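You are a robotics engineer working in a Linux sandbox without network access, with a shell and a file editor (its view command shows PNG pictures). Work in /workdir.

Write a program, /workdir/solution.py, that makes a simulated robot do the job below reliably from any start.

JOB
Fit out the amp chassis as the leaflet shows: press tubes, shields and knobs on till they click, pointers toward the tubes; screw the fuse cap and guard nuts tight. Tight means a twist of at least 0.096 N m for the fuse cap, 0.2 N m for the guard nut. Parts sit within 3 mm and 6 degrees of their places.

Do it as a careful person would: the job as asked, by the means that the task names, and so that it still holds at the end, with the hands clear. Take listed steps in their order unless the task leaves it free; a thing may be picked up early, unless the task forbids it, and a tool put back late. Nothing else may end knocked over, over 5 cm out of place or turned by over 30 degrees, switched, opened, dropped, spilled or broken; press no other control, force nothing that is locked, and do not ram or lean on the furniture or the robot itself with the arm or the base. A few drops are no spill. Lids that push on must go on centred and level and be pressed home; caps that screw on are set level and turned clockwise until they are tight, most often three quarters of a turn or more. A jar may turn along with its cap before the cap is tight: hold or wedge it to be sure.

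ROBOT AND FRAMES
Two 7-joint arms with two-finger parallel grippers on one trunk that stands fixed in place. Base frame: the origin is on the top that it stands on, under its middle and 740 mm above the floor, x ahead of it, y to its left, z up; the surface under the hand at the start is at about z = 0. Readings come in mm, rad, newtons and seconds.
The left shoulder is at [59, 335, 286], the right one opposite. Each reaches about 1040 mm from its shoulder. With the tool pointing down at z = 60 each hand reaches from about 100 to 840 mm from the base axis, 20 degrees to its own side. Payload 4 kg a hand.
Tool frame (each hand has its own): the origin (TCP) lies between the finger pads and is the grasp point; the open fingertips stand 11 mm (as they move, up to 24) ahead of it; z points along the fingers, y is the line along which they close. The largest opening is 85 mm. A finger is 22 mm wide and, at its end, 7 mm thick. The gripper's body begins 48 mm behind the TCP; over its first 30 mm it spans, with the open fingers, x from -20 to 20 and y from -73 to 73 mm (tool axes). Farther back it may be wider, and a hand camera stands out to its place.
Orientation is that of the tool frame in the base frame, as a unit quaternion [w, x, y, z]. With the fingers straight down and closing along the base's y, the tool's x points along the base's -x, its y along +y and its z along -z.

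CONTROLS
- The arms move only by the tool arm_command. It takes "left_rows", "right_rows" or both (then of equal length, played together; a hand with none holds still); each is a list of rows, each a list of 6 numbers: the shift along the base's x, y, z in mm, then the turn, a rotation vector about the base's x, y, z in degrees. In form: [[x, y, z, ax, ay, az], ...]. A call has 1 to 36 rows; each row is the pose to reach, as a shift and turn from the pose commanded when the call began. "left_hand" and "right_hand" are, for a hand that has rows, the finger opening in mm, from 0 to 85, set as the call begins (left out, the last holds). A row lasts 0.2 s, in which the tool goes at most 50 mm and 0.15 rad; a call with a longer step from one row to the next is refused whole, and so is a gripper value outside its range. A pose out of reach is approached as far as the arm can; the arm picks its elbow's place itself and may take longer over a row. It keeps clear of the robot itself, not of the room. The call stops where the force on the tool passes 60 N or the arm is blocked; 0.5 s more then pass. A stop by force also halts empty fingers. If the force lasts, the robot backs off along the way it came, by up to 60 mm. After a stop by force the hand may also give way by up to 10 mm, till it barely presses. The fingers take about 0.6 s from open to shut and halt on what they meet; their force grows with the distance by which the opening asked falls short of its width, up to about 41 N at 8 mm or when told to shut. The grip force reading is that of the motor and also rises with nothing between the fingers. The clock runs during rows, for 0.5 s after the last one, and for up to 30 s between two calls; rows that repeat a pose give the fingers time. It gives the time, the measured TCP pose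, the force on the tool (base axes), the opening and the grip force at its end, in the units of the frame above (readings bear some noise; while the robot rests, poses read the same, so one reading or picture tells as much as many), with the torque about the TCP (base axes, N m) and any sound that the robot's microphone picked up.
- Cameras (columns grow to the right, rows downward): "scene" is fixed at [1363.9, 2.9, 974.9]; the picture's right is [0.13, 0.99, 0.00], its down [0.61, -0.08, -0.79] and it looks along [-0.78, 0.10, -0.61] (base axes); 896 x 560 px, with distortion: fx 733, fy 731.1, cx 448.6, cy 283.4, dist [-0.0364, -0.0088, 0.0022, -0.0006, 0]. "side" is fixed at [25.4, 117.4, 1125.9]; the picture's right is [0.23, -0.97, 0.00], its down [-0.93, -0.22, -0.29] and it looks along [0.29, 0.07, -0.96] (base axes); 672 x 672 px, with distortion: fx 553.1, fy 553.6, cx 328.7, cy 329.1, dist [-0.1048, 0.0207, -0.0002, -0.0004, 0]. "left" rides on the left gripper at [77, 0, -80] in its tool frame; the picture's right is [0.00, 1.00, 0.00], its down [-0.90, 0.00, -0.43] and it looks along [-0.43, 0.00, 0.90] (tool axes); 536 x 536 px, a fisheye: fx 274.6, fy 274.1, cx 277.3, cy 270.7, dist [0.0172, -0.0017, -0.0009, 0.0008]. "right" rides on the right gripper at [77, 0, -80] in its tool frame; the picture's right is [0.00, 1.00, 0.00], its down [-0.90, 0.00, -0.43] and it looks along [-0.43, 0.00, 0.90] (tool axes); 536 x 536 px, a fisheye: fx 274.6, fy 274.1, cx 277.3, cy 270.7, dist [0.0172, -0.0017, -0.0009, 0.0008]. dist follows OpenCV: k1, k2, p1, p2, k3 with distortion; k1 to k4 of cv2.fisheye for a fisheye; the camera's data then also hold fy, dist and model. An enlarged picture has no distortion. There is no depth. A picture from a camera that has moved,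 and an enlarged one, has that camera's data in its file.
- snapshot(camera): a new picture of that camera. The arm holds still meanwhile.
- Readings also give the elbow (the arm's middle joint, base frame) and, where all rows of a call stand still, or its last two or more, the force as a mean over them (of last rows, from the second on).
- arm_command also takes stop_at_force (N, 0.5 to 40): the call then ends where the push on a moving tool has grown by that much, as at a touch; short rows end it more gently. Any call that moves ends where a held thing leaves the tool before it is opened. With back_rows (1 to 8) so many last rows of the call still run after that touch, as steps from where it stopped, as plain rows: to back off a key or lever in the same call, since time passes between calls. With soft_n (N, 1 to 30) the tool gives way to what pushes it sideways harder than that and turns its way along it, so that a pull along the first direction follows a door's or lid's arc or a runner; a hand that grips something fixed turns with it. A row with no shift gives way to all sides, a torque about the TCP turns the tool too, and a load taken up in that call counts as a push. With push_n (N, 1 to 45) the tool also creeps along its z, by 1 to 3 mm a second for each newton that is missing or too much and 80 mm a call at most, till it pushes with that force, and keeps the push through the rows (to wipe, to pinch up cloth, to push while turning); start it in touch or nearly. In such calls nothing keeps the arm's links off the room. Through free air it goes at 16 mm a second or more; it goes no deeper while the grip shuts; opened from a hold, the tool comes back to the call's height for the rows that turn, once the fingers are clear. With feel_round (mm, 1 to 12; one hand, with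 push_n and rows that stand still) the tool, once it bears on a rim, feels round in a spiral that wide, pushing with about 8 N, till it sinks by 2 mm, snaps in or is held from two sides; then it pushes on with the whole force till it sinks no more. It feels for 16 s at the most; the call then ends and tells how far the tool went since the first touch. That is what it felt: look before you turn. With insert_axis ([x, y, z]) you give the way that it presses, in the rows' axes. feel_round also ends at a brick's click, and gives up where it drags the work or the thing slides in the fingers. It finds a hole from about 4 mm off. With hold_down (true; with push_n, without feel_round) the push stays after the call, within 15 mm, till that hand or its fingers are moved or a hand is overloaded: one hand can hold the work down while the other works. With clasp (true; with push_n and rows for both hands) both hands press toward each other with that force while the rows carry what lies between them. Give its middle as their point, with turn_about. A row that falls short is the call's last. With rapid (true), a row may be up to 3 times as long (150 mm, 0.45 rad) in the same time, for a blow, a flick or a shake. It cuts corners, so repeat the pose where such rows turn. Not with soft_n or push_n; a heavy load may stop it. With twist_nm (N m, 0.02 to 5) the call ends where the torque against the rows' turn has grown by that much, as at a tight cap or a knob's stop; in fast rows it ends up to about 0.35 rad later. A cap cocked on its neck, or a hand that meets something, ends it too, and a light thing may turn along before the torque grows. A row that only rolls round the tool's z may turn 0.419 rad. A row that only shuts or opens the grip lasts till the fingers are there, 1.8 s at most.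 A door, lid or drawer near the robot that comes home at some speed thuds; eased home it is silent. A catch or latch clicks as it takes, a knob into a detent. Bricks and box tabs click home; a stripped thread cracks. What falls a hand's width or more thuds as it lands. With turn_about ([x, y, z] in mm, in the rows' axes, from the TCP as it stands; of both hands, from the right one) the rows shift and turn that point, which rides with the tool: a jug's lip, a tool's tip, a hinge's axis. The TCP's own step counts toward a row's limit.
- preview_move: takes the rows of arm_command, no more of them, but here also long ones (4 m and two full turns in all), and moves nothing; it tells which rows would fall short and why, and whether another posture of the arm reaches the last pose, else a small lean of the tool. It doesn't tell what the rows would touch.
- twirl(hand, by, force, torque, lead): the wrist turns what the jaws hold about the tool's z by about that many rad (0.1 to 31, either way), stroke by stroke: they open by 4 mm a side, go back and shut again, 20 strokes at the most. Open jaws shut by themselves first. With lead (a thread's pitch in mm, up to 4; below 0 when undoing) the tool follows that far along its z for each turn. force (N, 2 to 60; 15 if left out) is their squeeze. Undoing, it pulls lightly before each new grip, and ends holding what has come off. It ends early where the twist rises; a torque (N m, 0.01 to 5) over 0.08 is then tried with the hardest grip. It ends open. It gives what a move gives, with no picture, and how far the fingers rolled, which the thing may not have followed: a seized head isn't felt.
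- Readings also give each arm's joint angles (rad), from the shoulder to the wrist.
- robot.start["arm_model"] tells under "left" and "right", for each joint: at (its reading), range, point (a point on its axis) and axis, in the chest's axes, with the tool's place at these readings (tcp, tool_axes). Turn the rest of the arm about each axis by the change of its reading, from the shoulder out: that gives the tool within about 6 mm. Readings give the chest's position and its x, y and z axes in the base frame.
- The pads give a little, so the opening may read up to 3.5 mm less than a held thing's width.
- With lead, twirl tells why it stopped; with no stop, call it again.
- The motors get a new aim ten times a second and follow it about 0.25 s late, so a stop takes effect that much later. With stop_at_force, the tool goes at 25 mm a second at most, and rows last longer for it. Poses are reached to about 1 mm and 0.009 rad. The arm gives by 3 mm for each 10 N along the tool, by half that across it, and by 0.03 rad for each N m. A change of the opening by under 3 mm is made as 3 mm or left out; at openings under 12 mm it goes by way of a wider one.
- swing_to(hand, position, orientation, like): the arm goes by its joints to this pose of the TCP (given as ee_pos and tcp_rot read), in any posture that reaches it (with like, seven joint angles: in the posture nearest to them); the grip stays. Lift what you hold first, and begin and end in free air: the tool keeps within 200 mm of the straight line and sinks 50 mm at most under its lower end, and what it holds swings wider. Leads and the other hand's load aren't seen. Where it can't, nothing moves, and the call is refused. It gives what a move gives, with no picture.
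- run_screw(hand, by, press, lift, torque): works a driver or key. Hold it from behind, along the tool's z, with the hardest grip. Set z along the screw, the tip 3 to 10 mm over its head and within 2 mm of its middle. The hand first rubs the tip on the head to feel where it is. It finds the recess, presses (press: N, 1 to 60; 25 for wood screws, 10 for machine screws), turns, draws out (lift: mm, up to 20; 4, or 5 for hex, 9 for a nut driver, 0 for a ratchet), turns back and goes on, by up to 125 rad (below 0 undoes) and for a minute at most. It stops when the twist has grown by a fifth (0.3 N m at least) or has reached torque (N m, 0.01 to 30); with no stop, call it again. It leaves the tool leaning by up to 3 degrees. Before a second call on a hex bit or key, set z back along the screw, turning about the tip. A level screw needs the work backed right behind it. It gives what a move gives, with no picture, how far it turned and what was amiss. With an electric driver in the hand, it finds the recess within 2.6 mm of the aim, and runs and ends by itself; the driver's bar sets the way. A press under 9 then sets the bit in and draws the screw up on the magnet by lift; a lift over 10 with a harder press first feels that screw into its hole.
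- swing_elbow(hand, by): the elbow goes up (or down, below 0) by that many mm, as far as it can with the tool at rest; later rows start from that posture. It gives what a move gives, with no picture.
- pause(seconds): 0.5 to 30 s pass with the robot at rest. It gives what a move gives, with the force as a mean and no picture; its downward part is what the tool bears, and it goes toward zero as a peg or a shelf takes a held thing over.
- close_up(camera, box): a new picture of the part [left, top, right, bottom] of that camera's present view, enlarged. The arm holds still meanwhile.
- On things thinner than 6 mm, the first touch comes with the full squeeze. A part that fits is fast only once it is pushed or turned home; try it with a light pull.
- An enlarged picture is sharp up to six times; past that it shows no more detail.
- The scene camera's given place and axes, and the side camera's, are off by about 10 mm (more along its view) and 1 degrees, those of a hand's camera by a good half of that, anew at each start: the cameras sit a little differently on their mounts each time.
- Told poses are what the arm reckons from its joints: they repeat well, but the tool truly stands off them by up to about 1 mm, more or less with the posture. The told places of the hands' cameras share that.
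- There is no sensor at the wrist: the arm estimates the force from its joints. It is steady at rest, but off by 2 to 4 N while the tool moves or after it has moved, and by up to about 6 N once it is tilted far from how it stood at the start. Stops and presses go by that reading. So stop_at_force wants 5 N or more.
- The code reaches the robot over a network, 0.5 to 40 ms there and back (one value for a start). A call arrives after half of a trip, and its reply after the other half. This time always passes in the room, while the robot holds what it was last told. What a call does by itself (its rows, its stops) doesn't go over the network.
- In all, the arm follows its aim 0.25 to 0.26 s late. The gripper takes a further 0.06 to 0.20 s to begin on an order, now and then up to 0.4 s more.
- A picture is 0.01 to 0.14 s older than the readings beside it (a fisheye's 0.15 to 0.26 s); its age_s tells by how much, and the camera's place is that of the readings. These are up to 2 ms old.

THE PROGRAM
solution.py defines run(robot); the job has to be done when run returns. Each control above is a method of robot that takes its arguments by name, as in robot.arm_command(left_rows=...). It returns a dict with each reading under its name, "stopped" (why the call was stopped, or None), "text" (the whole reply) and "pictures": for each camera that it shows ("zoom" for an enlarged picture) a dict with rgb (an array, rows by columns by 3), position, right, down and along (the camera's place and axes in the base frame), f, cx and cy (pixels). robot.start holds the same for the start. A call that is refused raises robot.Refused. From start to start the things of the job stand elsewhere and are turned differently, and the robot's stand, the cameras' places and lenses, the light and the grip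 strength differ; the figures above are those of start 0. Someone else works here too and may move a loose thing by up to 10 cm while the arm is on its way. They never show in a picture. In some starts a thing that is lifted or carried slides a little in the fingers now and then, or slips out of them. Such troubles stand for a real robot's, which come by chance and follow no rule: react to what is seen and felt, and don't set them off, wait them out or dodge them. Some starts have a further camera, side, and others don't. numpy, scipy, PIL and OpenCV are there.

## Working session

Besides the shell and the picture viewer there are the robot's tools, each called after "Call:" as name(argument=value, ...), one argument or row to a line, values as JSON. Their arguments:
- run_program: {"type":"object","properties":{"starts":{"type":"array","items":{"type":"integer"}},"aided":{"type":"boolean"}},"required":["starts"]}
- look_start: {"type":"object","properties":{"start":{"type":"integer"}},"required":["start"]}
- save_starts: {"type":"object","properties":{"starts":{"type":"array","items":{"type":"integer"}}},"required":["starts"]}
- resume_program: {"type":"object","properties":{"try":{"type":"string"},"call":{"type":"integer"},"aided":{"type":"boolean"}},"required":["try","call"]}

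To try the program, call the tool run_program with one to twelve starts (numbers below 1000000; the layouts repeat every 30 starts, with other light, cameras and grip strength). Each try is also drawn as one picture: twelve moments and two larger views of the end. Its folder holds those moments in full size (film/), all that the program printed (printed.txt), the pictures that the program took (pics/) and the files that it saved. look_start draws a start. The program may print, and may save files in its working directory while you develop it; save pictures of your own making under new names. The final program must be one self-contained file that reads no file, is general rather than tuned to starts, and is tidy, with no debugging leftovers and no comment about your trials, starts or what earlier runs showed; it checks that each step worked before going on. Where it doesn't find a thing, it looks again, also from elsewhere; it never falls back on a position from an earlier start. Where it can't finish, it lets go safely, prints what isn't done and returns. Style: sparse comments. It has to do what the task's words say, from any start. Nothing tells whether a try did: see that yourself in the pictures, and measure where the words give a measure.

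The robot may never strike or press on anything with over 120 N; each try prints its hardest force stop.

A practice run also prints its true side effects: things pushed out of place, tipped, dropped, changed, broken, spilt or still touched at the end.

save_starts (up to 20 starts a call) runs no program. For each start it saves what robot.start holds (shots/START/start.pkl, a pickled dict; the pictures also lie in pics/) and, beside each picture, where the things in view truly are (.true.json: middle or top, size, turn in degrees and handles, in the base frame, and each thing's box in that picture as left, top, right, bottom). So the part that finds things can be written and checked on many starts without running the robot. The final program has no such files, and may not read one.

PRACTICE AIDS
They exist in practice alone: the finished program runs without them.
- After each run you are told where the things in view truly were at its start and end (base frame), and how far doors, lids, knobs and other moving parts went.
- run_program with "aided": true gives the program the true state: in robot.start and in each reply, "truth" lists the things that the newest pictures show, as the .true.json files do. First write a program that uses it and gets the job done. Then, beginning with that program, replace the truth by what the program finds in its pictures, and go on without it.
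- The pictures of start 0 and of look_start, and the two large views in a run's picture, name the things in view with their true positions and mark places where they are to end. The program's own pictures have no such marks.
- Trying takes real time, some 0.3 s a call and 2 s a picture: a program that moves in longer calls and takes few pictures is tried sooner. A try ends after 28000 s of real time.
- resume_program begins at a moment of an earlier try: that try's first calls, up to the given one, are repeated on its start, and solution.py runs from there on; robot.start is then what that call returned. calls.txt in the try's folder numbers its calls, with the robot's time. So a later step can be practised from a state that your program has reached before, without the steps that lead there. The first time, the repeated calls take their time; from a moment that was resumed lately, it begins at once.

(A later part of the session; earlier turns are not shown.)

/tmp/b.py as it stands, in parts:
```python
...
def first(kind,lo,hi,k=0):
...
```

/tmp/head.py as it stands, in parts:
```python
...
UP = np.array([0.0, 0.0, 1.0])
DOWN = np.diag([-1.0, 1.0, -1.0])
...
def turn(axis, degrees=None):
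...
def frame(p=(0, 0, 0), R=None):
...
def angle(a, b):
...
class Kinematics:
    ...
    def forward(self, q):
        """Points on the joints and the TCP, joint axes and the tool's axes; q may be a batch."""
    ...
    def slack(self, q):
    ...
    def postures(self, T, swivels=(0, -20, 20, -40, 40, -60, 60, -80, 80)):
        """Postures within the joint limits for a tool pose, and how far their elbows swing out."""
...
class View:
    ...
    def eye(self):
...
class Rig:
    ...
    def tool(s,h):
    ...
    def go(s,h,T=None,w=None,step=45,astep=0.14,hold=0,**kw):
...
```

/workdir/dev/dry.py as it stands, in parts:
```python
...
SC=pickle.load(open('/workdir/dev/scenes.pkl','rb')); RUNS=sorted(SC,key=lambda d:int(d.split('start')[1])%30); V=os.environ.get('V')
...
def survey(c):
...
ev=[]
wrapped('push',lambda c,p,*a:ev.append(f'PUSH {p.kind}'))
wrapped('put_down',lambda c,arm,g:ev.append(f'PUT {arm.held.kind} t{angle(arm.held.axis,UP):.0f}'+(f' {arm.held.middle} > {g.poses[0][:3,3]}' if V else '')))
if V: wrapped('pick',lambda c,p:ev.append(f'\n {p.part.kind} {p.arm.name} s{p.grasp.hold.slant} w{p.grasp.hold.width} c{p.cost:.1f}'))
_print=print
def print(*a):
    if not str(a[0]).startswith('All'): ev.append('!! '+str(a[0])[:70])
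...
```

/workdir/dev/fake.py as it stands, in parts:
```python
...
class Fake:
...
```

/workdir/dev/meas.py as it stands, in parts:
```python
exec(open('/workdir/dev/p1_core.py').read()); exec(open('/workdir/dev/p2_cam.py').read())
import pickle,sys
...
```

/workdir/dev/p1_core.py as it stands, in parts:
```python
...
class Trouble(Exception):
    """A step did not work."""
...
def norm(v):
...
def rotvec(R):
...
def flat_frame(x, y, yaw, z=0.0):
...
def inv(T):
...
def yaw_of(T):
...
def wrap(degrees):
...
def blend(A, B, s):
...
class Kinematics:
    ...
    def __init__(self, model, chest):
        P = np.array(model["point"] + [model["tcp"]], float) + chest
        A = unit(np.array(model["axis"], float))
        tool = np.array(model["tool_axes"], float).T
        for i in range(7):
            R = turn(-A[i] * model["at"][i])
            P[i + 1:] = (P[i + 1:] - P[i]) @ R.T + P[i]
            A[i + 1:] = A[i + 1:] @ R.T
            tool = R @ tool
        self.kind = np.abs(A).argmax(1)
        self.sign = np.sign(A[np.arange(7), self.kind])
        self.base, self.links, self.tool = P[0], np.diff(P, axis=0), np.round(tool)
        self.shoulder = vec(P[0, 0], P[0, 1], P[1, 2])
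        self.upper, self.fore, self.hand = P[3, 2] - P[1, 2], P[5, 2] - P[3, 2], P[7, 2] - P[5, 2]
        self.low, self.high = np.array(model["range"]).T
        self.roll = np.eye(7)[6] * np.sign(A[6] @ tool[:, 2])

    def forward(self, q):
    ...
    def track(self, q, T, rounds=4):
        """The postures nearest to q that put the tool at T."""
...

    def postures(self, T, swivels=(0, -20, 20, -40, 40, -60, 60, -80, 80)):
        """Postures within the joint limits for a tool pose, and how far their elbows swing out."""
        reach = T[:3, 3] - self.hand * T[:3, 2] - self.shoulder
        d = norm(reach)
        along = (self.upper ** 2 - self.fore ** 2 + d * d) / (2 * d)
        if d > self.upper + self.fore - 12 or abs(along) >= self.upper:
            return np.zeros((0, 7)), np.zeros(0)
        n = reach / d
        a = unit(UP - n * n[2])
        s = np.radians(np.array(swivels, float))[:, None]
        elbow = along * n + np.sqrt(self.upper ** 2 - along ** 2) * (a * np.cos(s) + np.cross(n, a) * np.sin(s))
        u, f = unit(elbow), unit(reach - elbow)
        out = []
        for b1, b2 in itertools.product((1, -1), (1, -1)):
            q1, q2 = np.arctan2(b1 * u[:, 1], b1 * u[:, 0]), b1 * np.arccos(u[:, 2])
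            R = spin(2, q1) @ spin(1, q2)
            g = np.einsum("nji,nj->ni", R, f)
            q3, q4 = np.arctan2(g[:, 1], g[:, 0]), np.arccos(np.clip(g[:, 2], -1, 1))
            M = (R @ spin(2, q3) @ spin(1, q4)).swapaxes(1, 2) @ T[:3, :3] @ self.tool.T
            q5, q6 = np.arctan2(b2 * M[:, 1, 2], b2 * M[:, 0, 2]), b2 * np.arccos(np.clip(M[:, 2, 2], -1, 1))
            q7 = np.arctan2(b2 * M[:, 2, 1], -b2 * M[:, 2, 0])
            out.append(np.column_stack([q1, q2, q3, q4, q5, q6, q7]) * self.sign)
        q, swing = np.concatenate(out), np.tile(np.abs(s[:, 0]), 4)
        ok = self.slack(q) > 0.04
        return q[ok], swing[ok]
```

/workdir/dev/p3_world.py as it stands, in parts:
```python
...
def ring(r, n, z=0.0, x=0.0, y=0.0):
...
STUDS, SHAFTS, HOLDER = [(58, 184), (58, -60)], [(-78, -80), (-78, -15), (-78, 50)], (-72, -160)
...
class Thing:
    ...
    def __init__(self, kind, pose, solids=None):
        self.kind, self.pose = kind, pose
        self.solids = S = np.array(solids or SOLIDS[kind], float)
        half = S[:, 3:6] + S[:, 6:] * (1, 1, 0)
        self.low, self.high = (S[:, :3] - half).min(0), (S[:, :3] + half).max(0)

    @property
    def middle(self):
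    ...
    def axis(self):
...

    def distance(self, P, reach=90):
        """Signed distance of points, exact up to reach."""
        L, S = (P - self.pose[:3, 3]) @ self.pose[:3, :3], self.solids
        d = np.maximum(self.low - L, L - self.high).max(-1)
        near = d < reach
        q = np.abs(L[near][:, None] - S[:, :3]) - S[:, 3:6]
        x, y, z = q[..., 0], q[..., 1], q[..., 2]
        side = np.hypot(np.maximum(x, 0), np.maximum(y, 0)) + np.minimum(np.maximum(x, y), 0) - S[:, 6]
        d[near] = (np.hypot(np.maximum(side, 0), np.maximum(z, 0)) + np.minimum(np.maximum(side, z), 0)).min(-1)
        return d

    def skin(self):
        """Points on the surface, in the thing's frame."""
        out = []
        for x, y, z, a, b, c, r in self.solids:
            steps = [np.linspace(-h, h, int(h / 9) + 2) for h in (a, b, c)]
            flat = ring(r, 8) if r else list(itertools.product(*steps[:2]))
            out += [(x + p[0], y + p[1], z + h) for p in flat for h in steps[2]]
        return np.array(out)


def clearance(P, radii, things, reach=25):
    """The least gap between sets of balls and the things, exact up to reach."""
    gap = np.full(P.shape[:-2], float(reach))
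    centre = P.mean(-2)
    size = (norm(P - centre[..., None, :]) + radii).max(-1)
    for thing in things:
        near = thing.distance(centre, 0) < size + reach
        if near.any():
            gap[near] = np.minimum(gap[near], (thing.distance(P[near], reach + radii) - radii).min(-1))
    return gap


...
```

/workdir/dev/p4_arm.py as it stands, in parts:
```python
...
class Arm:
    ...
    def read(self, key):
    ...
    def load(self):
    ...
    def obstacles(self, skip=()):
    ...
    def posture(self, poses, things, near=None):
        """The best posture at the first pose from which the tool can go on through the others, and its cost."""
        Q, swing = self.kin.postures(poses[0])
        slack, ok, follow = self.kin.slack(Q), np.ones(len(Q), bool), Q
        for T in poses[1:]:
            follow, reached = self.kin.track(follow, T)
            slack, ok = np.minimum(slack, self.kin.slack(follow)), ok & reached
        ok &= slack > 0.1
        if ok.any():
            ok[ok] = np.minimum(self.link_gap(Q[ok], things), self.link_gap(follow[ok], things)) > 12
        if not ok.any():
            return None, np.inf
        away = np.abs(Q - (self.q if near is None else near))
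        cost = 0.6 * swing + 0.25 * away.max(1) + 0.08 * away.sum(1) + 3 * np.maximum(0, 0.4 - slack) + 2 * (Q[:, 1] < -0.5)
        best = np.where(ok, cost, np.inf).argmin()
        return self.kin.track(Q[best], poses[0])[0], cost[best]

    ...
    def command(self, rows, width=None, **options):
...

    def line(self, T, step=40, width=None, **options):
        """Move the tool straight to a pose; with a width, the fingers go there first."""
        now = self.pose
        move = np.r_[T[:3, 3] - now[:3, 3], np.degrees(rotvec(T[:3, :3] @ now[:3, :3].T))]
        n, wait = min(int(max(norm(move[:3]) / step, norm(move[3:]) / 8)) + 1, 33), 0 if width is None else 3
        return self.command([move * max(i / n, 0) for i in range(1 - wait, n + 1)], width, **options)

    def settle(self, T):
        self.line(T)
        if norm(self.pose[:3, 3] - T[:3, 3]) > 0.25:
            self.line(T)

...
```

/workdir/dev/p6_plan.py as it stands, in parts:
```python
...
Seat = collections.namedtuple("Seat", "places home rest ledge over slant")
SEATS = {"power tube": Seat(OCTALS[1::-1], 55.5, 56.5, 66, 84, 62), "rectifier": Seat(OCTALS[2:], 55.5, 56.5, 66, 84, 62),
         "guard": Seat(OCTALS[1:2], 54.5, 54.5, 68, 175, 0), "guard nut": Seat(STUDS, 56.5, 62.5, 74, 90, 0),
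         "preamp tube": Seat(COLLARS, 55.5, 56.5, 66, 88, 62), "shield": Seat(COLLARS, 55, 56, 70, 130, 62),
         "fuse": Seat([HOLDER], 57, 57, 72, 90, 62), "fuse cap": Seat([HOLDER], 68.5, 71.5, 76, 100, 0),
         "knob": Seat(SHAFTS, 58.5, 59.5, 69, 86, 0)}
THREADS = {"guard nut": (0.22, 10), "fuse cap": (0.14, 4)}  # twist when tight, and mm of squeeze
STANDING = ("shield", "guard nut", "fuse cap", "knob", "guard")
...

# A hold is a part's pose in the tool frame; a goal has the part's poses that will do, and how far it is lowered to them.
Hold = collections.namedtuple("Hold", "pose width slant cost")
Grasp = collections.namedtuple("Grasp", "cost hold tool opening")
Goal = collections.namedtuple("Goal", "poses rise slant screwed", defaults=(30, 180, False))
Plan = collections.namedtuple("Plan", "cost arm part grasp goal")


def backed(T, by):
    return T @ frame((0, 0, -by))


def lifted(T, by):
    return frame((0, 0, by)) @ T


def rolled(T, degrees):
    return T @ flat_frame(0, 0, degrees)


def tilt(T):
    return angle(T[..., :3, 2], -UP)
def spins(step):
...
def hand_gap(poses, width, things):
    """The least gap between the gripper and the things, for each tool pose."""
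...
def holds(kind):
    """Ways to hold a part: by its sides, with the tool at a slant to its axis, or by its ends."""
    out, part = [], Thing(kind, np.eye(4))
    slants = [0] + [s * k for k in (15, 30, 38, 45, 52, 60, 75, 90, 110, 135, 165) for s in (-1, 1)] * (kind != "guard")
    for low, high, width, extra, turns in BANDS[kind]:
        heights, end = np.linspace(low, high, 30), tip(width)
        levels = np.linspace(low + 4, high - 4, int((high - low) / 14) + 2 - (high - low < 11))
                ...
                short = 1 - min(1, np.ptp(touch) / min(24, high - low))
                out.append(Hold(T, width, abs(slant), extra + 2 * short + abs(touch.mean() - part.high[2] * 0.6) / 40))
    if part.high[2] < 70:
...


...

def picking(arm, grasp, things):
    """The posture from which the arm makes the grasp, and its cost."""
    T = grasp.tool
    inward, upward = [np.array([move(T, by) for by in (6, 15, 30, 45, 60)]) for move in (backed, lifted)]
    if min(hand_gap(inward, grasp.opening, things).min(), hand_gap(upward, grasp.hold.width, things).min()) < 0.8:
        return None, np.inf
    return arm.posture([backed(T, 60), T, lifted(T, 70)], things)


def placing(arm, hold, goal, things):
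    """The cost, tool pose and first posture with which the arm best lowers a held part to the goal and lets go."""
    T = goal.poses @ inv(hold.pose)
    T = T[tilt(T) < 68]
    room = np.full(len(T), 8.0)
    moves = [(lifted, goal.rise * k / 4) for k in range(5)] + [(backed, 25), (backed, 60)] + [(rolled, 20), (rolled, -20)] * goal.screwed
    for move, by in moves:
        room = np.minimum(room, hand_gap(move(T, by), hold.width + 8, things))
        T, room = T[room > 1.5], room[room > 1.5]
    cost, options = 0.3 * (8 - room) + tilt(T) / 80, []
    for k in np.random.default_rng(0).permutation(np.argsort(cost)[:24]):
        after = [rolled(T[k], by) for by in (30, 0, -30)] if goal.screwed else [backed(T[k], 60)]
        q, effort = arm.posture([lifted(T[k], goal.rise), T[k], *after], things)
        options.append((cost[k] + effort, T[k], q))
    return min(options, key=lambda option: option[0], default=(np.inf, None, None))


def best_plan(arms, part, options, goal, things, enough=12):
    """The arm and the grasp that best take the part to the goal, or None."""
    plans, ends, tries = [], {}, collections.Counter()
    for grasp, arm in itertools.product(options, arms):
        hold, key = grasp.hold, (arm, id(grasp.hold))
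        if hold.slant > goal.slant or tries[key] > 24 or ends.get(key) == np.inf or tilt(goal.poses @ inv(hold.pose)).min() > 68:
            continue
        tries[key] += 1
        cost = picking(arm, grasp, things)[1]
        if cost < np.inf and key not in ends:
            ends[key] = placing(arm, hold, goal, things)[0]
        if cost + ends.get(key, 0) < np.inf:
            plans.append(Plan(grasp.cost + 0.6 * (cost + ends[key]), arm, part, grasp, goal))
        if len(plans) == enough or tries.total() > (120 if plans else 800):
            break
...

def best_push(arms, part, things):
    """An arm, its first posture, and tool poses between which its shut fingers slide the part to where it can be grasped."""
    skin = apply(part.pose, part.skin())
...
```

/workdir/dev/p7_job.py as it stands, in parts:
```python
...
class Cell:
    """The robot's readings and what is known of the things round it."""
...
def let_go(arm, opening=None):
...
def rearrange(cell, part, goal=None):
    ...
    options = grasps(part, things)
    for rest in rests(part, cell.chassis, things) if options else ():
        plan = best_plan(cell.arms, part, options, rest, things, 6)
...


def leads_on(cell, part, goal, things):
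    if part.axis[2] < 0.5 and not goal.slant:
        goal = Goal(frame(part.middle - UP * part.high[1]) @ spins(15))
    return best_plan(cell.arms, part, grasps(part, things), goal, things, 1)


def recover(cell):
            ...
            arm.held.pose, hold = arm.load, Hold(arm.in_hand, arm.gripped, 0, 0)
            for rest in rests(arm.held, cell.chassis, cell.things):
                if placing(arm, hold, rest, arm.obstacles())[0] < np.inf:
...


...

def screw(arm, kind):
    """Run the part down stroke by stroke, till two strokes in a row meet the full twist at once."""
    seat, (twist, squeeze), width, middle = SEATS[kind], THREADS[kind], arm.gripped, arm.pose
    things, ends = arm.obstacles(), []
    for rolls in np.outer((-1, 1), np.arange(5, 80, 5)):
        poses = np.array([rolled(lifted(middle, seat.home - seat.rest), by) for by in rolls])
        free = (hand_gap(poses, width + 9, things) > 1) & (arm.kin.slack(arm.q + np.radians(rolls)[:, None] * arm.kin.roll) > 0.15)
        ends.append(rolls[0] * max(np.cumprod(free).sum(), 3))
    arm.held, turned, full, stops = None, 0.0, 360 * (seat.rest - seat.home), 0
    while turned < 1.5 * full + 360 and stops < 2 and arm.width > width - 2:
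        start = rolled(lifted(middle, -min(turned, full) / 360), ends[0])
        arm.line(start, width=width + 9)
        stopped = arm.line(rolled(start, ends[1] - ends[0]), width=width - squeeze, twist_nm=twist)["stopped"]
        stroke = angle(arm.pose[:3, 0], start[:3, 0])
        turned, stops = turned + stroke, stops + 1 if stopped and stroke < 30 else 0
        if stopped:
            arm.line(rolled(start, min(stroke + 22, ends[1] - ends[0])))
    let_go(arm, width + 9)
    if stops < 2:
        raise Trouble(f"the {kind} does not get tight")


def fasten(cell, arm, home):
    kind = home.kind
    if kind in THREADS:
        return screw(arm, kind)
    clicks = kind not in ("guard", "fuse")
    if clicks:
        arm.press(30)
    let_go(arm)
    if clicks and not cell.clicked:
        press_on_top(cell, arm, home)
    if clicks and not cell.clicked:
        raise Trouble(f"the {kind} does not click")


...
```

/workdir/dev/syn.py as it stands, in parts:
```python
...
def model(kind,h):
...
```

```bash
cd /workdir && cat > /tmp/e.py <<'EOF'
import sys; sys.argv=sys.argv[:1]
exec(open('/workdir/dev/dry.py').read()); print=_print; np.set_printoptions(precision=2)
n=1; L=SC[RUNS[n]]; r=Fake(n); cell=Cell(r); cell.survey(); a=cell.arms[1]; k=a.kin
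print(k.low,k.high,k.upper,k.fore,k.hand,k.shoulder)
for z in (30,60,100,140,200):
    out=[]
    for r in (100,130,160,190,220,250,280,600,650,700,740):
        Q,sw=k.postures(frame((59+r,-335,z),turn(UP,90)@DOWN),range(-180,180,10))
        s=k.slack(Q) if len(Q) else [0]; i=np.argmax(s); out.append(f'{r}:{s[i]:.2f}'+(f'/{np.degrees(sw[i]):.0f}/j{np.minimum(Q[i]-k.low,k.high-Q[i]).argmin()+1}' if len(Q) else ''))
    print(z,*out)
EOF
python3 /tmp/e.py; tail -2 train.log
```

```text
[-3.05 -2.2  -3.05  0.03 -3.05 -2.04 -3.05] [3.05 2.2  3.05 2.53 3.05 2.04 3.05] 420.77491423561213 314.3666315344211 309.50051742580206 [  60.  -330.1  285.8]
30 100:0.00 130:0.00 160:0.00 190:0.00 220:0.00 250:0.00 280:0.13/10/j4 600:1.11/0/j6 650:0.94/0/j4 700:0.58/50/j4 740:0.00
60 100:0.00 130:0.00 160:0.00 190:0.00 220:0.00 250:0.06/0/j4 280:0.15/0/j4 600:1.05/0/j6 650:0.90/0/j6 700:0.56/40/j4 740:0.00
100 100:0.00 130:0.00 160:0.00 190:0.00 220:0.00 250:0.11/0/j4 280:0.20/0/j4 600:0.96/0/j6 650:0.81/0/j6 700:0.50/40/j4 740:0.00
140 100:0.00 130:0.00 160:0.00 190:0.00 220:0.10/0/j4 250:0.17/0/j4 280:0.26/0/j4 600:0.87/0/j6 650:0.72/0/j6 700:0.40/50/j4 740:0.00
200 100:0.00 130:0.05/160/j4 160:0.10/120/j4 190:0.16/110/j4 220:0.22/100/j4 250:0.29/0/j4 280:0.37/0/j4 600:0.72/0/j6 650:0.57/0/j6 700:0.00 740:0.00
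6999 1847 393.3 32.7 65.1 24.2 28.5 22.0 34.9 8.3 8.3 13.7 19.8 12.6 17.6 10.5 14.7 26.1 17.5 4.0 5.6 27.0
7499 1999 423.7 28.3 77.2 25.2 28.5 23.5 43.3 16.3 10.4 12.1 21.0 9.5 19.2 10.6 14.9 27.4 19.1 2.9 3.9 30.4
```

```bash
cd /workdir && cat > /tmp/e.py <<'EOF'
import sys; sys.argv=sys.argv[:1]
exec(open('/workdir/dev/dry.py').read()); print=_print
for kind in PARTS:
    out=[]
    for n in range(30):
        for t in SC[RUNS[n]]:
            if t['kind']==kind and t['span'][0]==0:
                tl=angle(t['pose'][:3,2],UP) if t['pose'] is not None else -t['tilt']
                if abs(tl)>3 and (kind in SMALL or kind=='guard' or abs(tl-90)>5): out.append(f"{n}:t{tl:.0f}z{t['c'][2]:.0f}"+'e'*bool(t.get('est')))
    print(kind,*out)
EOF
python3 /tmp/e.py
```

```text
power tube 6:t102z20 10:t25z51 23:t58z35 25:t25z51 29:t103z22
rectifier 3:t96z20 8:t68z30 26:t97z20 27:t98z20
guard
guard nut 1:t53z12 3:t14z8 7:t14z8 10:t44z10 14:t13z8 16:t36z10 17:t90z12 19:t34z9 20:t-50z11 21:t-40z10 23:t41z10 24:t38z10 25:t15z8 29:t-41z10
preamp tube 0:t107z15 5:t114z17 9:t73z16 11:t113z16 13:t83z18
shield 8:t83z20 11:t81z21 18:t104z23 21:t81z21 25:t101z21 27:t82z20
fuse
fuse cap 1:t90z12 2:t89z12 8:t89z12 12:t90z12 17:t26z16 21:t90z12 22:t90z12 23:t90z12 27:t90z12
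knob 18:t-90z13 20:t-23z13 24:t24z13
```

```bash
cd /workdir && python3 - <<'EOF'
def sub(p,a,b):
    s=open(p).read(); assert s.count(a)==1,(p,a,s.count(a)); open(p,'w').write(s.replace(a,b))
p='dev/p3_world.py'
sub(p,'''        half = S[:, 3:6] + S[:, 6:] * (1, 1, 0)
        self.low, self.high = (S[:, :3] - half).min(0), (S[:, :3] + half).max(0)
''','''        half = S[:, 3:6] + S[:, 6:] * (1, 1, 0)
        self.lows, self.highs = S[:, :3] - half, S[:, :3] + half
        self.low, self.high = self.lows.min(0), self.highs.max(0)
''')
s=open(p).read(); a=s.index('    def distance(self'); b=s.index('    def skin(')
s=s[:a]+'''    def bound(self, P):
        """The points in the thing's frame, and a lower bound on their distance."""
        L = (P - self.pose[:3, 3]) @ self.pose[:3, :3]
        out = np.maximum(self.low - L, L - self.high)
        return L, np.maximum(np.maximum(out[..., 0], out[..., 1]), out[..., 2])

    def distance(self, P, reach=90):
        """Signed distance of points, exact up to reach."""
        L, d = self.bound(P)
        near = d < reach
        if near.any():
            L, most = L[near], np.max(reach)
            S = self.solids[np.maximum(self.lows - L.max(0), L.min(0) - self.highs).max(1) < most, :, None]
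            x, y, z = (np.abs(L[:, i] - S[:, i]) - S[:, 3 + i] for i in range(3))
            side = np.sqrt(np.maximum(x, 0) ** 2 + np.maximum(y, 0) ** 2) + np.minimum(np.maximum(x, y), 0) - S[:, 6]
            outside = np.sqrt(np.maximum(side, 0) ** 2 + np.maximum(z, 0) ** 2)
            d[near] = (outside + np.minimum(np.maximum(side, z), 0)).min(0, initial=most)
        return d

'''+s[b:]
s=s.replace("near = thing.distance(centre, 0) < size + reach","near = thing.bound(centre)[1] < size + reach")
open(p,'w').write(s)

p='dev/p1_core.py'
sub(p,"        self.low, self.high = np.array(model[\"range\"]).T\n        self.roll = np.eye(7)[6] * np.sign(A[6] @ tool[:, 2])\n","        self.low, self.high = np.array(model[\"range\"]).T\n        self.high[3] += 0.06\n")
sub(p,"self.upper + self.fore - 12","self.upper + self.fore - 8")
sub(p,"ok = self.slack(q) > 0.04","ok = self.slack(q) > 0.1")

p='dev/p6_plan.py'
sub(p,'"guard nut": Seat(STUDS, 56.5, 62.5, 74, 90, 0)','"guard nut": Seat(STUDS, 56.5, 62.5, 74, 90, 15)')
sub(p,'Seat([HOLDER], 68.5, 71.5, 76, 100, 0)','Seat([HOLDER], 68.5, 71.5, 76, 100, 30)')
sub(p,'Seat(SHAFTS, 58.5, 59.5, 69, 86, 0)','Seat(SHAFTS, 58.5, 59.5, 69, 86, 30)')
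sub(p,'''Goal = collections.namedtuple("Goal", "poses rise slant screwed", defaults=(30, 180, False))
Plan = collections.namedtuple("Plan", "cost arm part grasp goal")
''','''Plan = collections.namedtuple("Plan", "cost arm part grasp goal")


class Goal:
    def __init__(self, poses, rise=30, slant=180, screwed=False):
        self.poses, self.rise, self.slant, self.screwed, self.costs = poses, rise, slant, screwed, {}

    def rolled(self, T, degrees):
        """The pose turned clockwise about the upright through the goal."""
        middle = self.poses[0, :3, 3]
        return frame(middle, turn(UP, -degrees)) @ frame(-middle) @ T
''')
sub(p,'''def rolled(T, degrees):
    return T @ flat_frame(0, 0, degrees)


''','')
sub(p,"# A hold is a part's pose in the tool frame; a goal has the part's poses that will do, and how far it is lowered to them.","# A hold is a part's pose in the tool frame.")
sub(p,"class Goal:\n",'class Goal:\n    """The poses of a part that will do, and how far it is lowered to them."""\n\n')
sub(p,"extra + 2 * short + abs(touch.mean() - part.high[2] * 0.6) / 40))","extra + 2 * short + uneven))")
sub(p,"                out.append(Hold(T, width, abs(slant)","                uneven = abs(touch.mean() - part.high[2] * 0.6) / 40 + min(abs(slant), 30) / (15 if kind in SMALL else 60)\n                out.append(Hold(T, width, abs(slant)")
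s=open(p).read(); a=s.index('def picking('); b=s.index('def best_push(')
s=s[:a]+'''def picking(arm, grasp, things):
    """The posture from which the arm makes the grasp, and its cost."""
    T = grasp.tool
    q, cost = arm.posture([backed(T, 60), T, lifted(T, 70)], things)
    for move, width in ((backed, grasp.opening), (lifted, grasp.hold.width)):
        if q is None or hand_gap(np.array([move(T, by) for by in (6, 15, 30, 45, 60)]), width, things).min() < 0.8:
            return None, np.inf
    return q, cost


def placing(arm, hold, goal, things):
    """The cost, tool pose and first posture with which the arm best lowers a held part to the goal and lets go."""
    T = goal.poses @ inv(hold.pose)
    cost = tilt(T) / 80 + angle(goal.poses[:, :3, 2], goal.poses[0, :3, 2]) / 10
    room = np.where((tilt(T) < 68) & arm.kin.spans(T), 8.0, 0)
    moves = [(lifted, goal.rise * k / 4) for k in range(5)] + [(backed, 25), (backed, 60)]
    for move, by in moves + [(goal.rolled, 20), (goal.rolled, -20)] * goal.screwed:
        if (ok := room > 1.5).any():
            room[ok] = np.minimum(room[ok], hand_gap(move(T[ok], by), hold.width + 8, things))
    cost, options = cost + 0.3 * (8 - room), []
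    for k in [k for k in np.argsort(cost) if room[k] > 1.5][:24]:
        after = [goal.rolled(T[k], by) for by in (25, 0, -25)] if goal.screwed else [backed(T[k], 60)]
        q, effort = arm.posture([lifted(T[k], goal.rise), T[k], *after], things)
        options.append((cost[k] + effort, T[k], q))
    return min(options, key=lambda option: option[0], default=(np.inf, None, None))


def best_plan(arms, part, options, goal, things, enough=12):
    """The arm and the grasp that best take the part to the goal, or None."""
    plans, tries = [], collections.Counter()
    for grasp, arm in itertools.product(options, arms):
        hold, key = grasp.hold, (arm, id(grasp.hold))
        if hold.slant > goal.slant or tries[key] > 24 or goal.costs.get(key) == np.inf or not arm.kin.spans(grasp.tool):
            continue
        if tilt(goal.poses @ inv(hold.pose)).min() > 68:
            continue
        tries[key] += 1
        cost = picking(arm, grasp, things)[1]
        if cost < np.inf and key not in goal.costs:
            goal.costs[key] = placing(arm, hold, goal, things)[0]
        if cost + goal.costs.get(key, 0) < np.inf:
            plans.append(Plan(grasp.cost + 0.6 * (cost + goal.costs[key]), arm, part, grasp, goal))
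        if len(plans) == enough or tries.total() > (120 if plans else 800):
            break
    return min(plans, key=lambda plan: plan.cost, default=None)


def free_spots(near, radius, arms, things):
    """Flat and open places on the table or the felt: some near a point, then some within easy reach of both arms."""
    P = np.array(list(itertools.product(np.arange(130, 560, 20), np.arange(-620, 621, 20), (0, 8))))
    probe = np.vstack([ring(radius * s, 12) for s in (0.3, 0.65, 1)])
    for height, wanted in ((3, 1), (-1.5, -1)):
        gap = np.min([t.distance(P[:, None] + probe + height * UP, 5) for t in things], 0)
        P = P[(wanted * gap > 1).all(1)]
    room = np.min([t.distance(P + 110 * UP, 120) for t in things], 0)
    strain = np.array([np.maximum(0, np.abs(norm(P - arm.kin.shoulder * (1, 1, 0)) - 440) - 130) / 40 for arm in arms])
    spots = []
    for cost, count in ((norm(P - near) / 150 + strain.min(0), 3), (norm(P - near) / 400 + 2 * strain.max(0), 6)):
        for p in P[np.argsort(cost - room / 20)]:
            spots += [p] * (len(spots) < count and all(norm(p - other) > 90 for other in spots))
    return spots


def rests(part, arms, things):
    """Goals for putting a part down: standing if it can stand, else lying, best with its top toward a shoulder."""
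    length, radius = part.high[2], part.high[1]
    spots = free_spots(part.middle, max(length / 2, radius) + 22, arms, things)
    # A squat part rights itself when it is let go at a lean.
    leans = [frame((0, 0, 4.5), turn(axis, 20)) for axis in ring(1, 4)] * (part.kind in SMALL)
    if part.kind in STANDING:
        yield from (Goal(np.vstack([frame(p) @ spins(15) @ lean for lean in (np.eye(4), *leans)])) for p in spots)
    for aside, (x, y, z) in itertools.product((0, 50, -50, 100, -100), spots * (part.kind != "guard")):
        heading = np.degrees(np.arctan2(335 * np.sign(y) - y, 59 - x)) + aside
        yield Goal(flat_frame(x, y, heading, z) @ frame((-length / 2, 0, radius), turn((0, 1, 0), 90)) @ spins(15))


'''+s[b:]
open(p,'w').write(s)
sub('dev/p1_core.py','''    def postures(self''','''    def spans(self, T):
        """Whether the wrist of a tool pose is neither too near the shoulder nor too far from it."""
        d = norm(T[..., :3, 3] - self.hand * T[..., :3, 2] - self.shoulder)
        return (d > 255) & (d < self.upper + self.fore - 8)

    def postures(self''')
sub('dev/p1_core.py','''        reach = T[:3, 3] - self.hand * T[:3, 2] - self.shoulder
        d = norm(reach)
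        along = (self.upper ** 2 - self.fore ** 2 + d * d) / (2 * d)
        if d > self.upper + self.fore - 8 or abs(along) >= self.upper:
            return np.zeros((0, 7)), np.zeros(0)
''','''        if not self.spans(T):
            return np.zeros((0, 7)), np.zeros(0)
        reach = T[:3, 3] - self.hand * T[:3, 2] - self.shoulder
        d = norm(reach)
        along = (self.upper ** 2 - self.fore ** 2 + d * d) / (2 * d)
''')
sub('dev/p4_arm.py','''        Q, swing = self.kin.postures(poses[0])
''','''        Q, swing = self.kin.postures(poses[0])
        if not len(Q) or not self.kin.spans(np.array(poses)).all():
            return None, np.inf
''')
p='dev/p7_job.py'
sub(p,'rests(part, cell.chassis, things)','rests(part, cell.arms, things)'); sub(p,'rests(arm.held, cell.chassis,','rests(arm.held, cell.arms,')
sub(p,'''    if part.axis[2] < 0.5 and not goal.slant:
        goal = Goal(frame(part.middle - UP * part.high[1]) @ spins(15))
''','''    if part.axis[2] < 0.5 and goal.slant < 45:
        goal = next(rests(part, cell.arms, things))
''')
s=open(p).read(); a=s.index('def screw('); b=s.index('def fasten(')
s=s[:a]+'''def screw(arm, kind):
    """Run the part down stroke by stroke, till two strokes in a row meet the full twist at once."""
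    seat, (twist, squeeze), width, middle = SEATS[kind], THREADS[kind], arm.gripped, arm.pose
    things, rolled, ends = arm.obstacles(), Goal(arm.load[None]).rolled, []
    for way in (-5, 5):
        end, q = 3 * way, arm.q
        while abs(end) < (75 if tilt(middle) < 5 else 40):
            pose = rolled(lifted(middle, seat.home - seat.rest), end + way)
            q, reached = arm.kin.track(q, pose)
            if not reached or arm.kin.slack(q) < 0.1 or hand_gap(pose[None], width + 9, things)[0] < 1:
                break
            end += way
        ends.append(end)

    def roll(low, high, drop, **options):
        angles = np.linspace(low, high, int(abs(high - low) / (16 if tilt(middle) < 5 else 8)) + 2)[1:]
        return arm.through([rolled(lifted(middle, -drop), by) for by in angles], **options)["stopped"]

    arm.held, at, turned, full, stops = None, 0, 0.0, 360 * (seat.rest - seat.home), 0
    while turned < 1.5 * full + 360 and stops < 2 and arm.width > width - 3:
        drop = min(turned, full) / 360
        roll(at, ends[0], drop, width=width + 9)
        stopped = roll(*ends, drop, width=width - squeeze, twist_nm=twist)
        at = wrap(yaw_of(middle) - yaw_of(arm.pose))
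        turned, stops = turned + at - ends[0], stops + 1 if stopped and at - ends[0] < 30 else 0
        if stopped:
            roll(at, at := min(at + 22, ends[1]), drop)
    let_go(arm, width + 9)
    if stops < 2:
        raise Trouble(f"the {kind} does not get tight")


'''+s[b:]
open(p,'w').write(s)
p='dev/p4_arm.py'
s=open(p).read(); a=s.index('    def line(self'); b=s.index('    def settle(')
s=s[:a]+'''    def through(self, poses, width=None, **options):
        """Move the tool through poses, one to a row; with a width, the fingers go there first."""
        now = self.pose
        rows = [np.r_[T[:3, 3] - now[:3, 3], np.degrees(rotvec(T[:3, :3] @ now[:3, :3].T))] for T in poses]
        return self.command([np.zeros(6)] * (0 if width is None else 3) + rows, width, **options)

    def line(self, T, step=40, **options):
        now = self.pose
        n = min(int(max(norm(T[:3, 3] - now[:3, 3]) / step, norm(rotvec(T[:3, :3] @ now[:3, :3].T)) / 0.14)) + 1, 33)
        return self.through([blend(now, T, (k + 1) / n) for k in range(n)], **options)

'''+s[b:]
open(p,'w').write(s)
EOF
grep -n "roll" dev/p1_core.py dev/p4_arm.py; time python3 dev/dry.py 0 1 2 4 12 17 22 24
```

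```text
0 robot 1366 cpu 31 PUSH power tube; PUT power tube t93; !! the left arm finds no free way; PUT preamp tube t91; PUT preamp tube t89; !! the right arm does not reach there
1 robot 1604 cpu 32 PUT preamp tube t91; PUSH preamp tube; PUT preamp tube t89; !! the right arm finds no free way; PUT shield t90; PUT fuse cap t90 x2
2 robot 1618 cpu 29 PUT preamp tube t91; !! the left arm finds no free way; PUT preamp tube t89; PUT shield t90; PUT fuse cap t89; PUT fuse cap t90; PUT knob t0
4 robot 1209 cpu 46 PUT preamp tube t91; !! the left arm finds no free way; PUT shield t90; !! the right arm finds no free way x9; !! Not done: shield, fuse, fuse cap, knob, knob, knob
12 robot 899 cpu 40 !! the left arm finds no free way; PUT guard nut t0; !! there is no way to take the preamp tube x9; !! Not done: preamp tube, preamp tube, shield, shield, shield, fuse, fuse
17 robot 1502 cpu 26 PUT guard nut t90; PUT preamp tube t91; PUT shield t90 x2; PUT knob t0 x2
22 robot 1444 cpu 28 PUT preamp tube t90; PUSH preamp tube; PUT preamp tube t91; PUT shield t90; PUT fuse cap t90; PUT knob t0
24 robot 5938 cpu 63 !! the left arm finds no free way; PUT preamp tube t90; !! no preamp tube is to be found x9; !! Not done: preamp tube, shield, shield, shield, fuse, fuse cap, knob, k
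real	7m22.360s
user	4m52.768s
sys	0m3.046s
```

```bash
cd /workdir && python3 - <<'EOF'
p='dev/dry.py'; s=open(p).read()
s=s.replace("t{angle(arm.held.axis,UP):.0f}'+","t{angle(arm.held.axis,UP):.0f}>{angle(g.poses[0,:3,2],UP):.0f}'+")
s=s.replace("_print=print\n","""_route=Arm.route
def route(s,goal):
    w=_route(s,goal)
    if w is None and V:
        T=s.obstacles(); ev.append(f"noroute {s.name} {sys._getframe(2).f_code.co_name} {s.pose[:3,3]}>{s.kin.forward(goal)[0][7]} dq{np.degrees(goal-s.q)}"+' '.join(f"{t.kind}{g}" for t in T if (g:=s.gap(np.array([s.q,goal]),[t])).min()<12))
    return w
Arm.route=route
_print=print
""")
open(p,'w').write(s)
EOF
V=1 python3 dev/dry.py 0 4 | cut -c1-700
```

```text
0 robot 1366 cpu 28 
 power tube left s60 w29.5 c2.6; PUSH power tube; 
 power tube left s90 w29.5 c3.9; PUT power tube t93>90 [433. 530.  16.] > [596. 472.  16.]; 
 power tube left s60 w29.5 c3.0; 
 rectifier left s0 w37.6 c0.4; 
 guard right s0 w46 c1.6; 
 guard nut right s0 w25 c2.6; 
 guard nut right s0 w25 c2.1; 
 preamp tube left s60 w21 c4.9; noroute left bring [470. 446.  98.]>[300. 100. 131.] dq[  83.  -13.    0.   40. -157. -185.    4.]; noroute left bring [470. 446. 148.]>[300. 100. 131.] dq[  83.   -9.    0.   41. -157. -190.    3.]; 
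 preamp tube left s60 w21 c6.1; noroute left bring [468. 342.  98.]>[309. 193. 121.] dq[-49.  12.  -0.  17.  63.  99. -45.]guard[25.  4.]; noroute left bring [468. 342. 148.]>[309. 193. 121.] dq[-47.  18.   3.  20.  69. 106. -54.]guard[25.  4.]; noroute left bring [468. 342. 198.]>[309. 193. 121.] dq[-45.  24.   5.  24.  75. 113. -62.]guard[25.  4.]; !! the left arm finds no free way; PUT preamp tube t91>90 [470. 346. 270.] > [539. 425.  10.]; 
 preamp tube left s60 w21 c5.6; 
 preamp tube left s180 w59.0 c7.6; PUT preamp tube t89>90 [353. 291.  10.] > [539. 425.  10.]; 
 preamp tube left s60 w21 c4.9; 
 shield right s15 w31.5 c1.9; !! the right arm does not reach there; 
 shield left s15 w31.5 c1.4; 
 shield left s38 w31.5 c4.7; 
 shield left s52 w31.5 c3.1; 
 fuse right s0 w6 c2.0; 
 fuse cap right s0 w24.4 c0.9; 
 knob left s0 w11.2 c2.0; 
 knob right s15 w11.2 c2.5; 
 knob right s0 w11.2 c1.9
4 robot 1209 cpu 46 
 power tube left s0 w29.5 c0.4; 
 power tube left s60 w29.5 c2.9; 
 rectifier left s0 w37.6 c0.4; 
 guard right s0 w46 c1.7; 
 guard nut right s0 w25 c2.2 x2; 
 preamp tube left s180 w59.0 c4.7; PUT preamp tube t91>90 [385. 283.  10.] > [578. 192.  10.]; 
 preamp tube right s60 w21 c5.2; 
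 preamp tube left s60 w21 c4.8; 
 preamp tube left s60 w21 c5.6; 
 shield left s60 w31.5 c3.1; noroute left inspect [ 243. -135.  133.]>[  1. 197. 116.] dq[ 55. -49.  50.  41. -80. -62. -11.]; noroute left inspect [ 243. -135.  133.]>[ 17. 183. 116.] dq[-101.  -84.  -75.   38. -103.  -58.   14.]; noroute left inspect [ 243. -135.  133.]>[ 58. 179. 116.] dq[  57.  -42.  106.   41. -110.  -56.   -4.]; noroute left inspect [ 243. -135.  133.]>[  1. 197. 116.] dq[ 55. -49.  50.  41. -80. -62. -11.]; noroute left inspect [ 243. -135.  133.]>[ 17. 183. 116.] dq[-101.  -84.  -75.   38. -103.  -58.   14.]; noroute left inspect [ 243. -135.  133.]>[ 58. 179. 116.] dq[  57.  -42.  106.   41. -110.  -56.   -4.]; noroute left inspect [ 243. -135.  133.]>[  1. 197. 116
 shield left s60 w31.5 c6.4; noroute left bring [ 48. 202. 103.]>[292. -80. 187.] dq[  27.   14.    9.  -36. -119. -142.   31.]; noroute left bring [ 48. 202. 153.]>[292. -80. 187.] dq[  32.   23.   14.  -33. -114. -153.   27.]; noroute left bring [ 48. 202. 203.]>[292. -80. 187.] dq[  37.   31.   16.  -28. -109. -164.   23.]column[ 9. 25.]; !! the left arm finds no free way; PUT shield t90>0 [ 42. 227. 276.] > [150. 200.   0.]; 
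 shield right s0 w31.5 c2.5; 
 shield right s60 w31.5 c6.5; noroute right pick [ 300. -560.  380.]>[ 65. 156.  83.] dq[191.  37.  49. -14. 211. 187.  65.]; noroute right pick [ 300. -560.  430.]>[ 65. 156.  83.] dq[189.  38.  49.  -5. 212. 196.  63.]; noroute right pick [ 300. -560.  480.]>[ 65. 156.  83.] dq[184.  39.  47.   6. 212. 204.  62.]; !! the right arm finds no free way; 
 shield right s60 w31.5 c6.5; noroute right pick [ 300. -560.  380.]>[ 65. 156.  83.] dq[191.  37.  49. -14. 211. 187.  65.]; noroute right pick [ 300. -560.  430.]>[ 65. 156.  83.] dq[189.  38.  49.  -5. 212. 196.  63.]; noroute right pick [ 300. -560.  480.]>[ 65. 156.  83.] dq[184.  39.  47.   6. 212. 204.  62.]; !! the right arm finds no free way; 
 shield right s60 w31.5 c6.5; noroute right pick [ 300. -560.  380.]>[ 65. 156.  83.] dq[191.  37.  49. -14. 211. 187.  65.]; noroute right pick [ 300. -560.  430.]>[ 65. 156.  83.] dq[189.  38.  49.  -5. 212. 196.  63.]; noroute right pick [ 300. -560.  480.]>[ 65. 156.  83.] dq[184.  39.  47.   6. 212. 204.  62.]; !! the right arm finds no free way; 
 shield right s60 w31.5 c6.5; noroute right pick [ 300. -560.  380.]>[ 65. 156.  83.] dq[191.  37.  49. -14. 211. 187.  65.]; noroute right pick [ 300. -560.  430.]>[ 65. 156.  83.] dq[189.  38.  49.  -5. 212. 196.  63.]; noroute right pick [ 300. -560.  480.]>[ 65. 156.  83.] dq[184.  39.  47.   6. 212. 204.  62.]; !! the right arm finds no free way; 
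 shield right s60 w31.5 c6.5; noroute right pick [ 300. -560.  380.]>[ 65. 156.  83.] dq[191.  37.  49. -14. 211. 187.  65.]; noroute right pick [ 300. -560.  430.]>[ 65. 156.  83.] dq[189.  38.  49.  -5. 212. 196.  63.]; noroute right pick [ 300. -560.  480.]>[ 65. 156.  83.] dq[184.  39.  47.   6. 212. 204.  62.]; !! the right arm finds no free way; 
 shield right s60 w31.5 c6.5; noroute right pick [ 300. -560.  380.]>[ 65. 156.  83.] dq[191.  37.  49. -14. 211. 187.  65.]; noroute right pick [ 300. -560.  430.]>[ 65. 156.  83.] dq[189.  38.  49.  -5. 212. 196.  63.]; noroute right pick [ 300. -560.  480.]>[ 65. 156.  83.] dq[184.  39.  47.   6. 212. 204.  62.]; !! the right arm finds no free way; 
 shield right s60 w31.5 c6.5; noroute right pick [ 300. -560.  380.]>[ 65. 156.  83.] dq[191.  37.  49. -14. 211. 187.  65.]; noroute right pick [ 300. -560.  430.]>[ 65. 156.  83.] dq[189.  38.  49.  -5. 212. 196.  63.]; noroute right pick [ 300. -560.  480.]>[ 65. 156.  83.] dq[184.  39.  47.   6. 212. 204.  62.]; !! the right arm finds no free way; 
 shield right s60 w31.5 c6.5; noroute right pick [ 300. -560.  380.]>[ 65. 156.  83.] dq[191.  37.  49. -14. 211. 187.  65.]; noroute right pick [ 300. -560.  430.]>[ 65. 156.  83.] dq[189.  38.  49.  -5. 212. 196.  63.]; noroute right pick [ 300. -560.  480.]>[ 65. 156.  83.] dq[184.  39.  47.   6. 212. 204.  62.]; !! the right arm finds no free way; 
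 shield right s60 w31.5 c6.5; noroute right pick [ 300. -560.  380.]>[ 65. 156.  83.] dq[191.  37.  49. -14. 211. 187.  65.]; noroute right pick [ 300. -560.  430.]>[ 65. 156.  83.] dq[189.  38.  49.  -5. 212. 196.  63.]; noroute right pick [ 300. -560.  480.]>[ 65. 156.  83.] dq[184.  39.  47.   6. 212. 204.  62.]; !! the right arm finds no free way; !! Not done: shield, fuse, fuse cap, knob, knob, knob
```

```bash
cd /workdir && cat > /tmp/sub.py <<'EOF'
def sub(p,a,b):
    p='/workdir/dev/'+p+'.py' if '/' not in p else p
    s=open(p).read(); assert s.count(a)==1,(p,a,s.count(a)); open(p,'w').write(s.replace(a,b))
def span(p,a,b,new):
    p='/workdir/dev/'+p+'.py' if '/' not in p else p
    s=open(p).read(); assert s.count(a)==1,(p,a,s.count(a)); i=s.index(a); j=s.index(b,i+1) if b else len(s); open(p,'w').write(s[:i]+new+s[j:])
EOF
cat > /tmp/e.py <<'EOF'
import cv2,numpy as np
ims=[cv2.resize(cv2.imread(f'/workdir/shots/{n}/pics/000_scene.png'),(448,280),interpolation=cv2.INTER_AREA) for n in range(1,21)]
cv2.imwrite('/workdir/view/a.png',np.vstack([np.hstack(ims[i:i+4]) for i in range(0,20,4)]))
EOF
python3 /tmp/e.py
```

```text
(no output)
```

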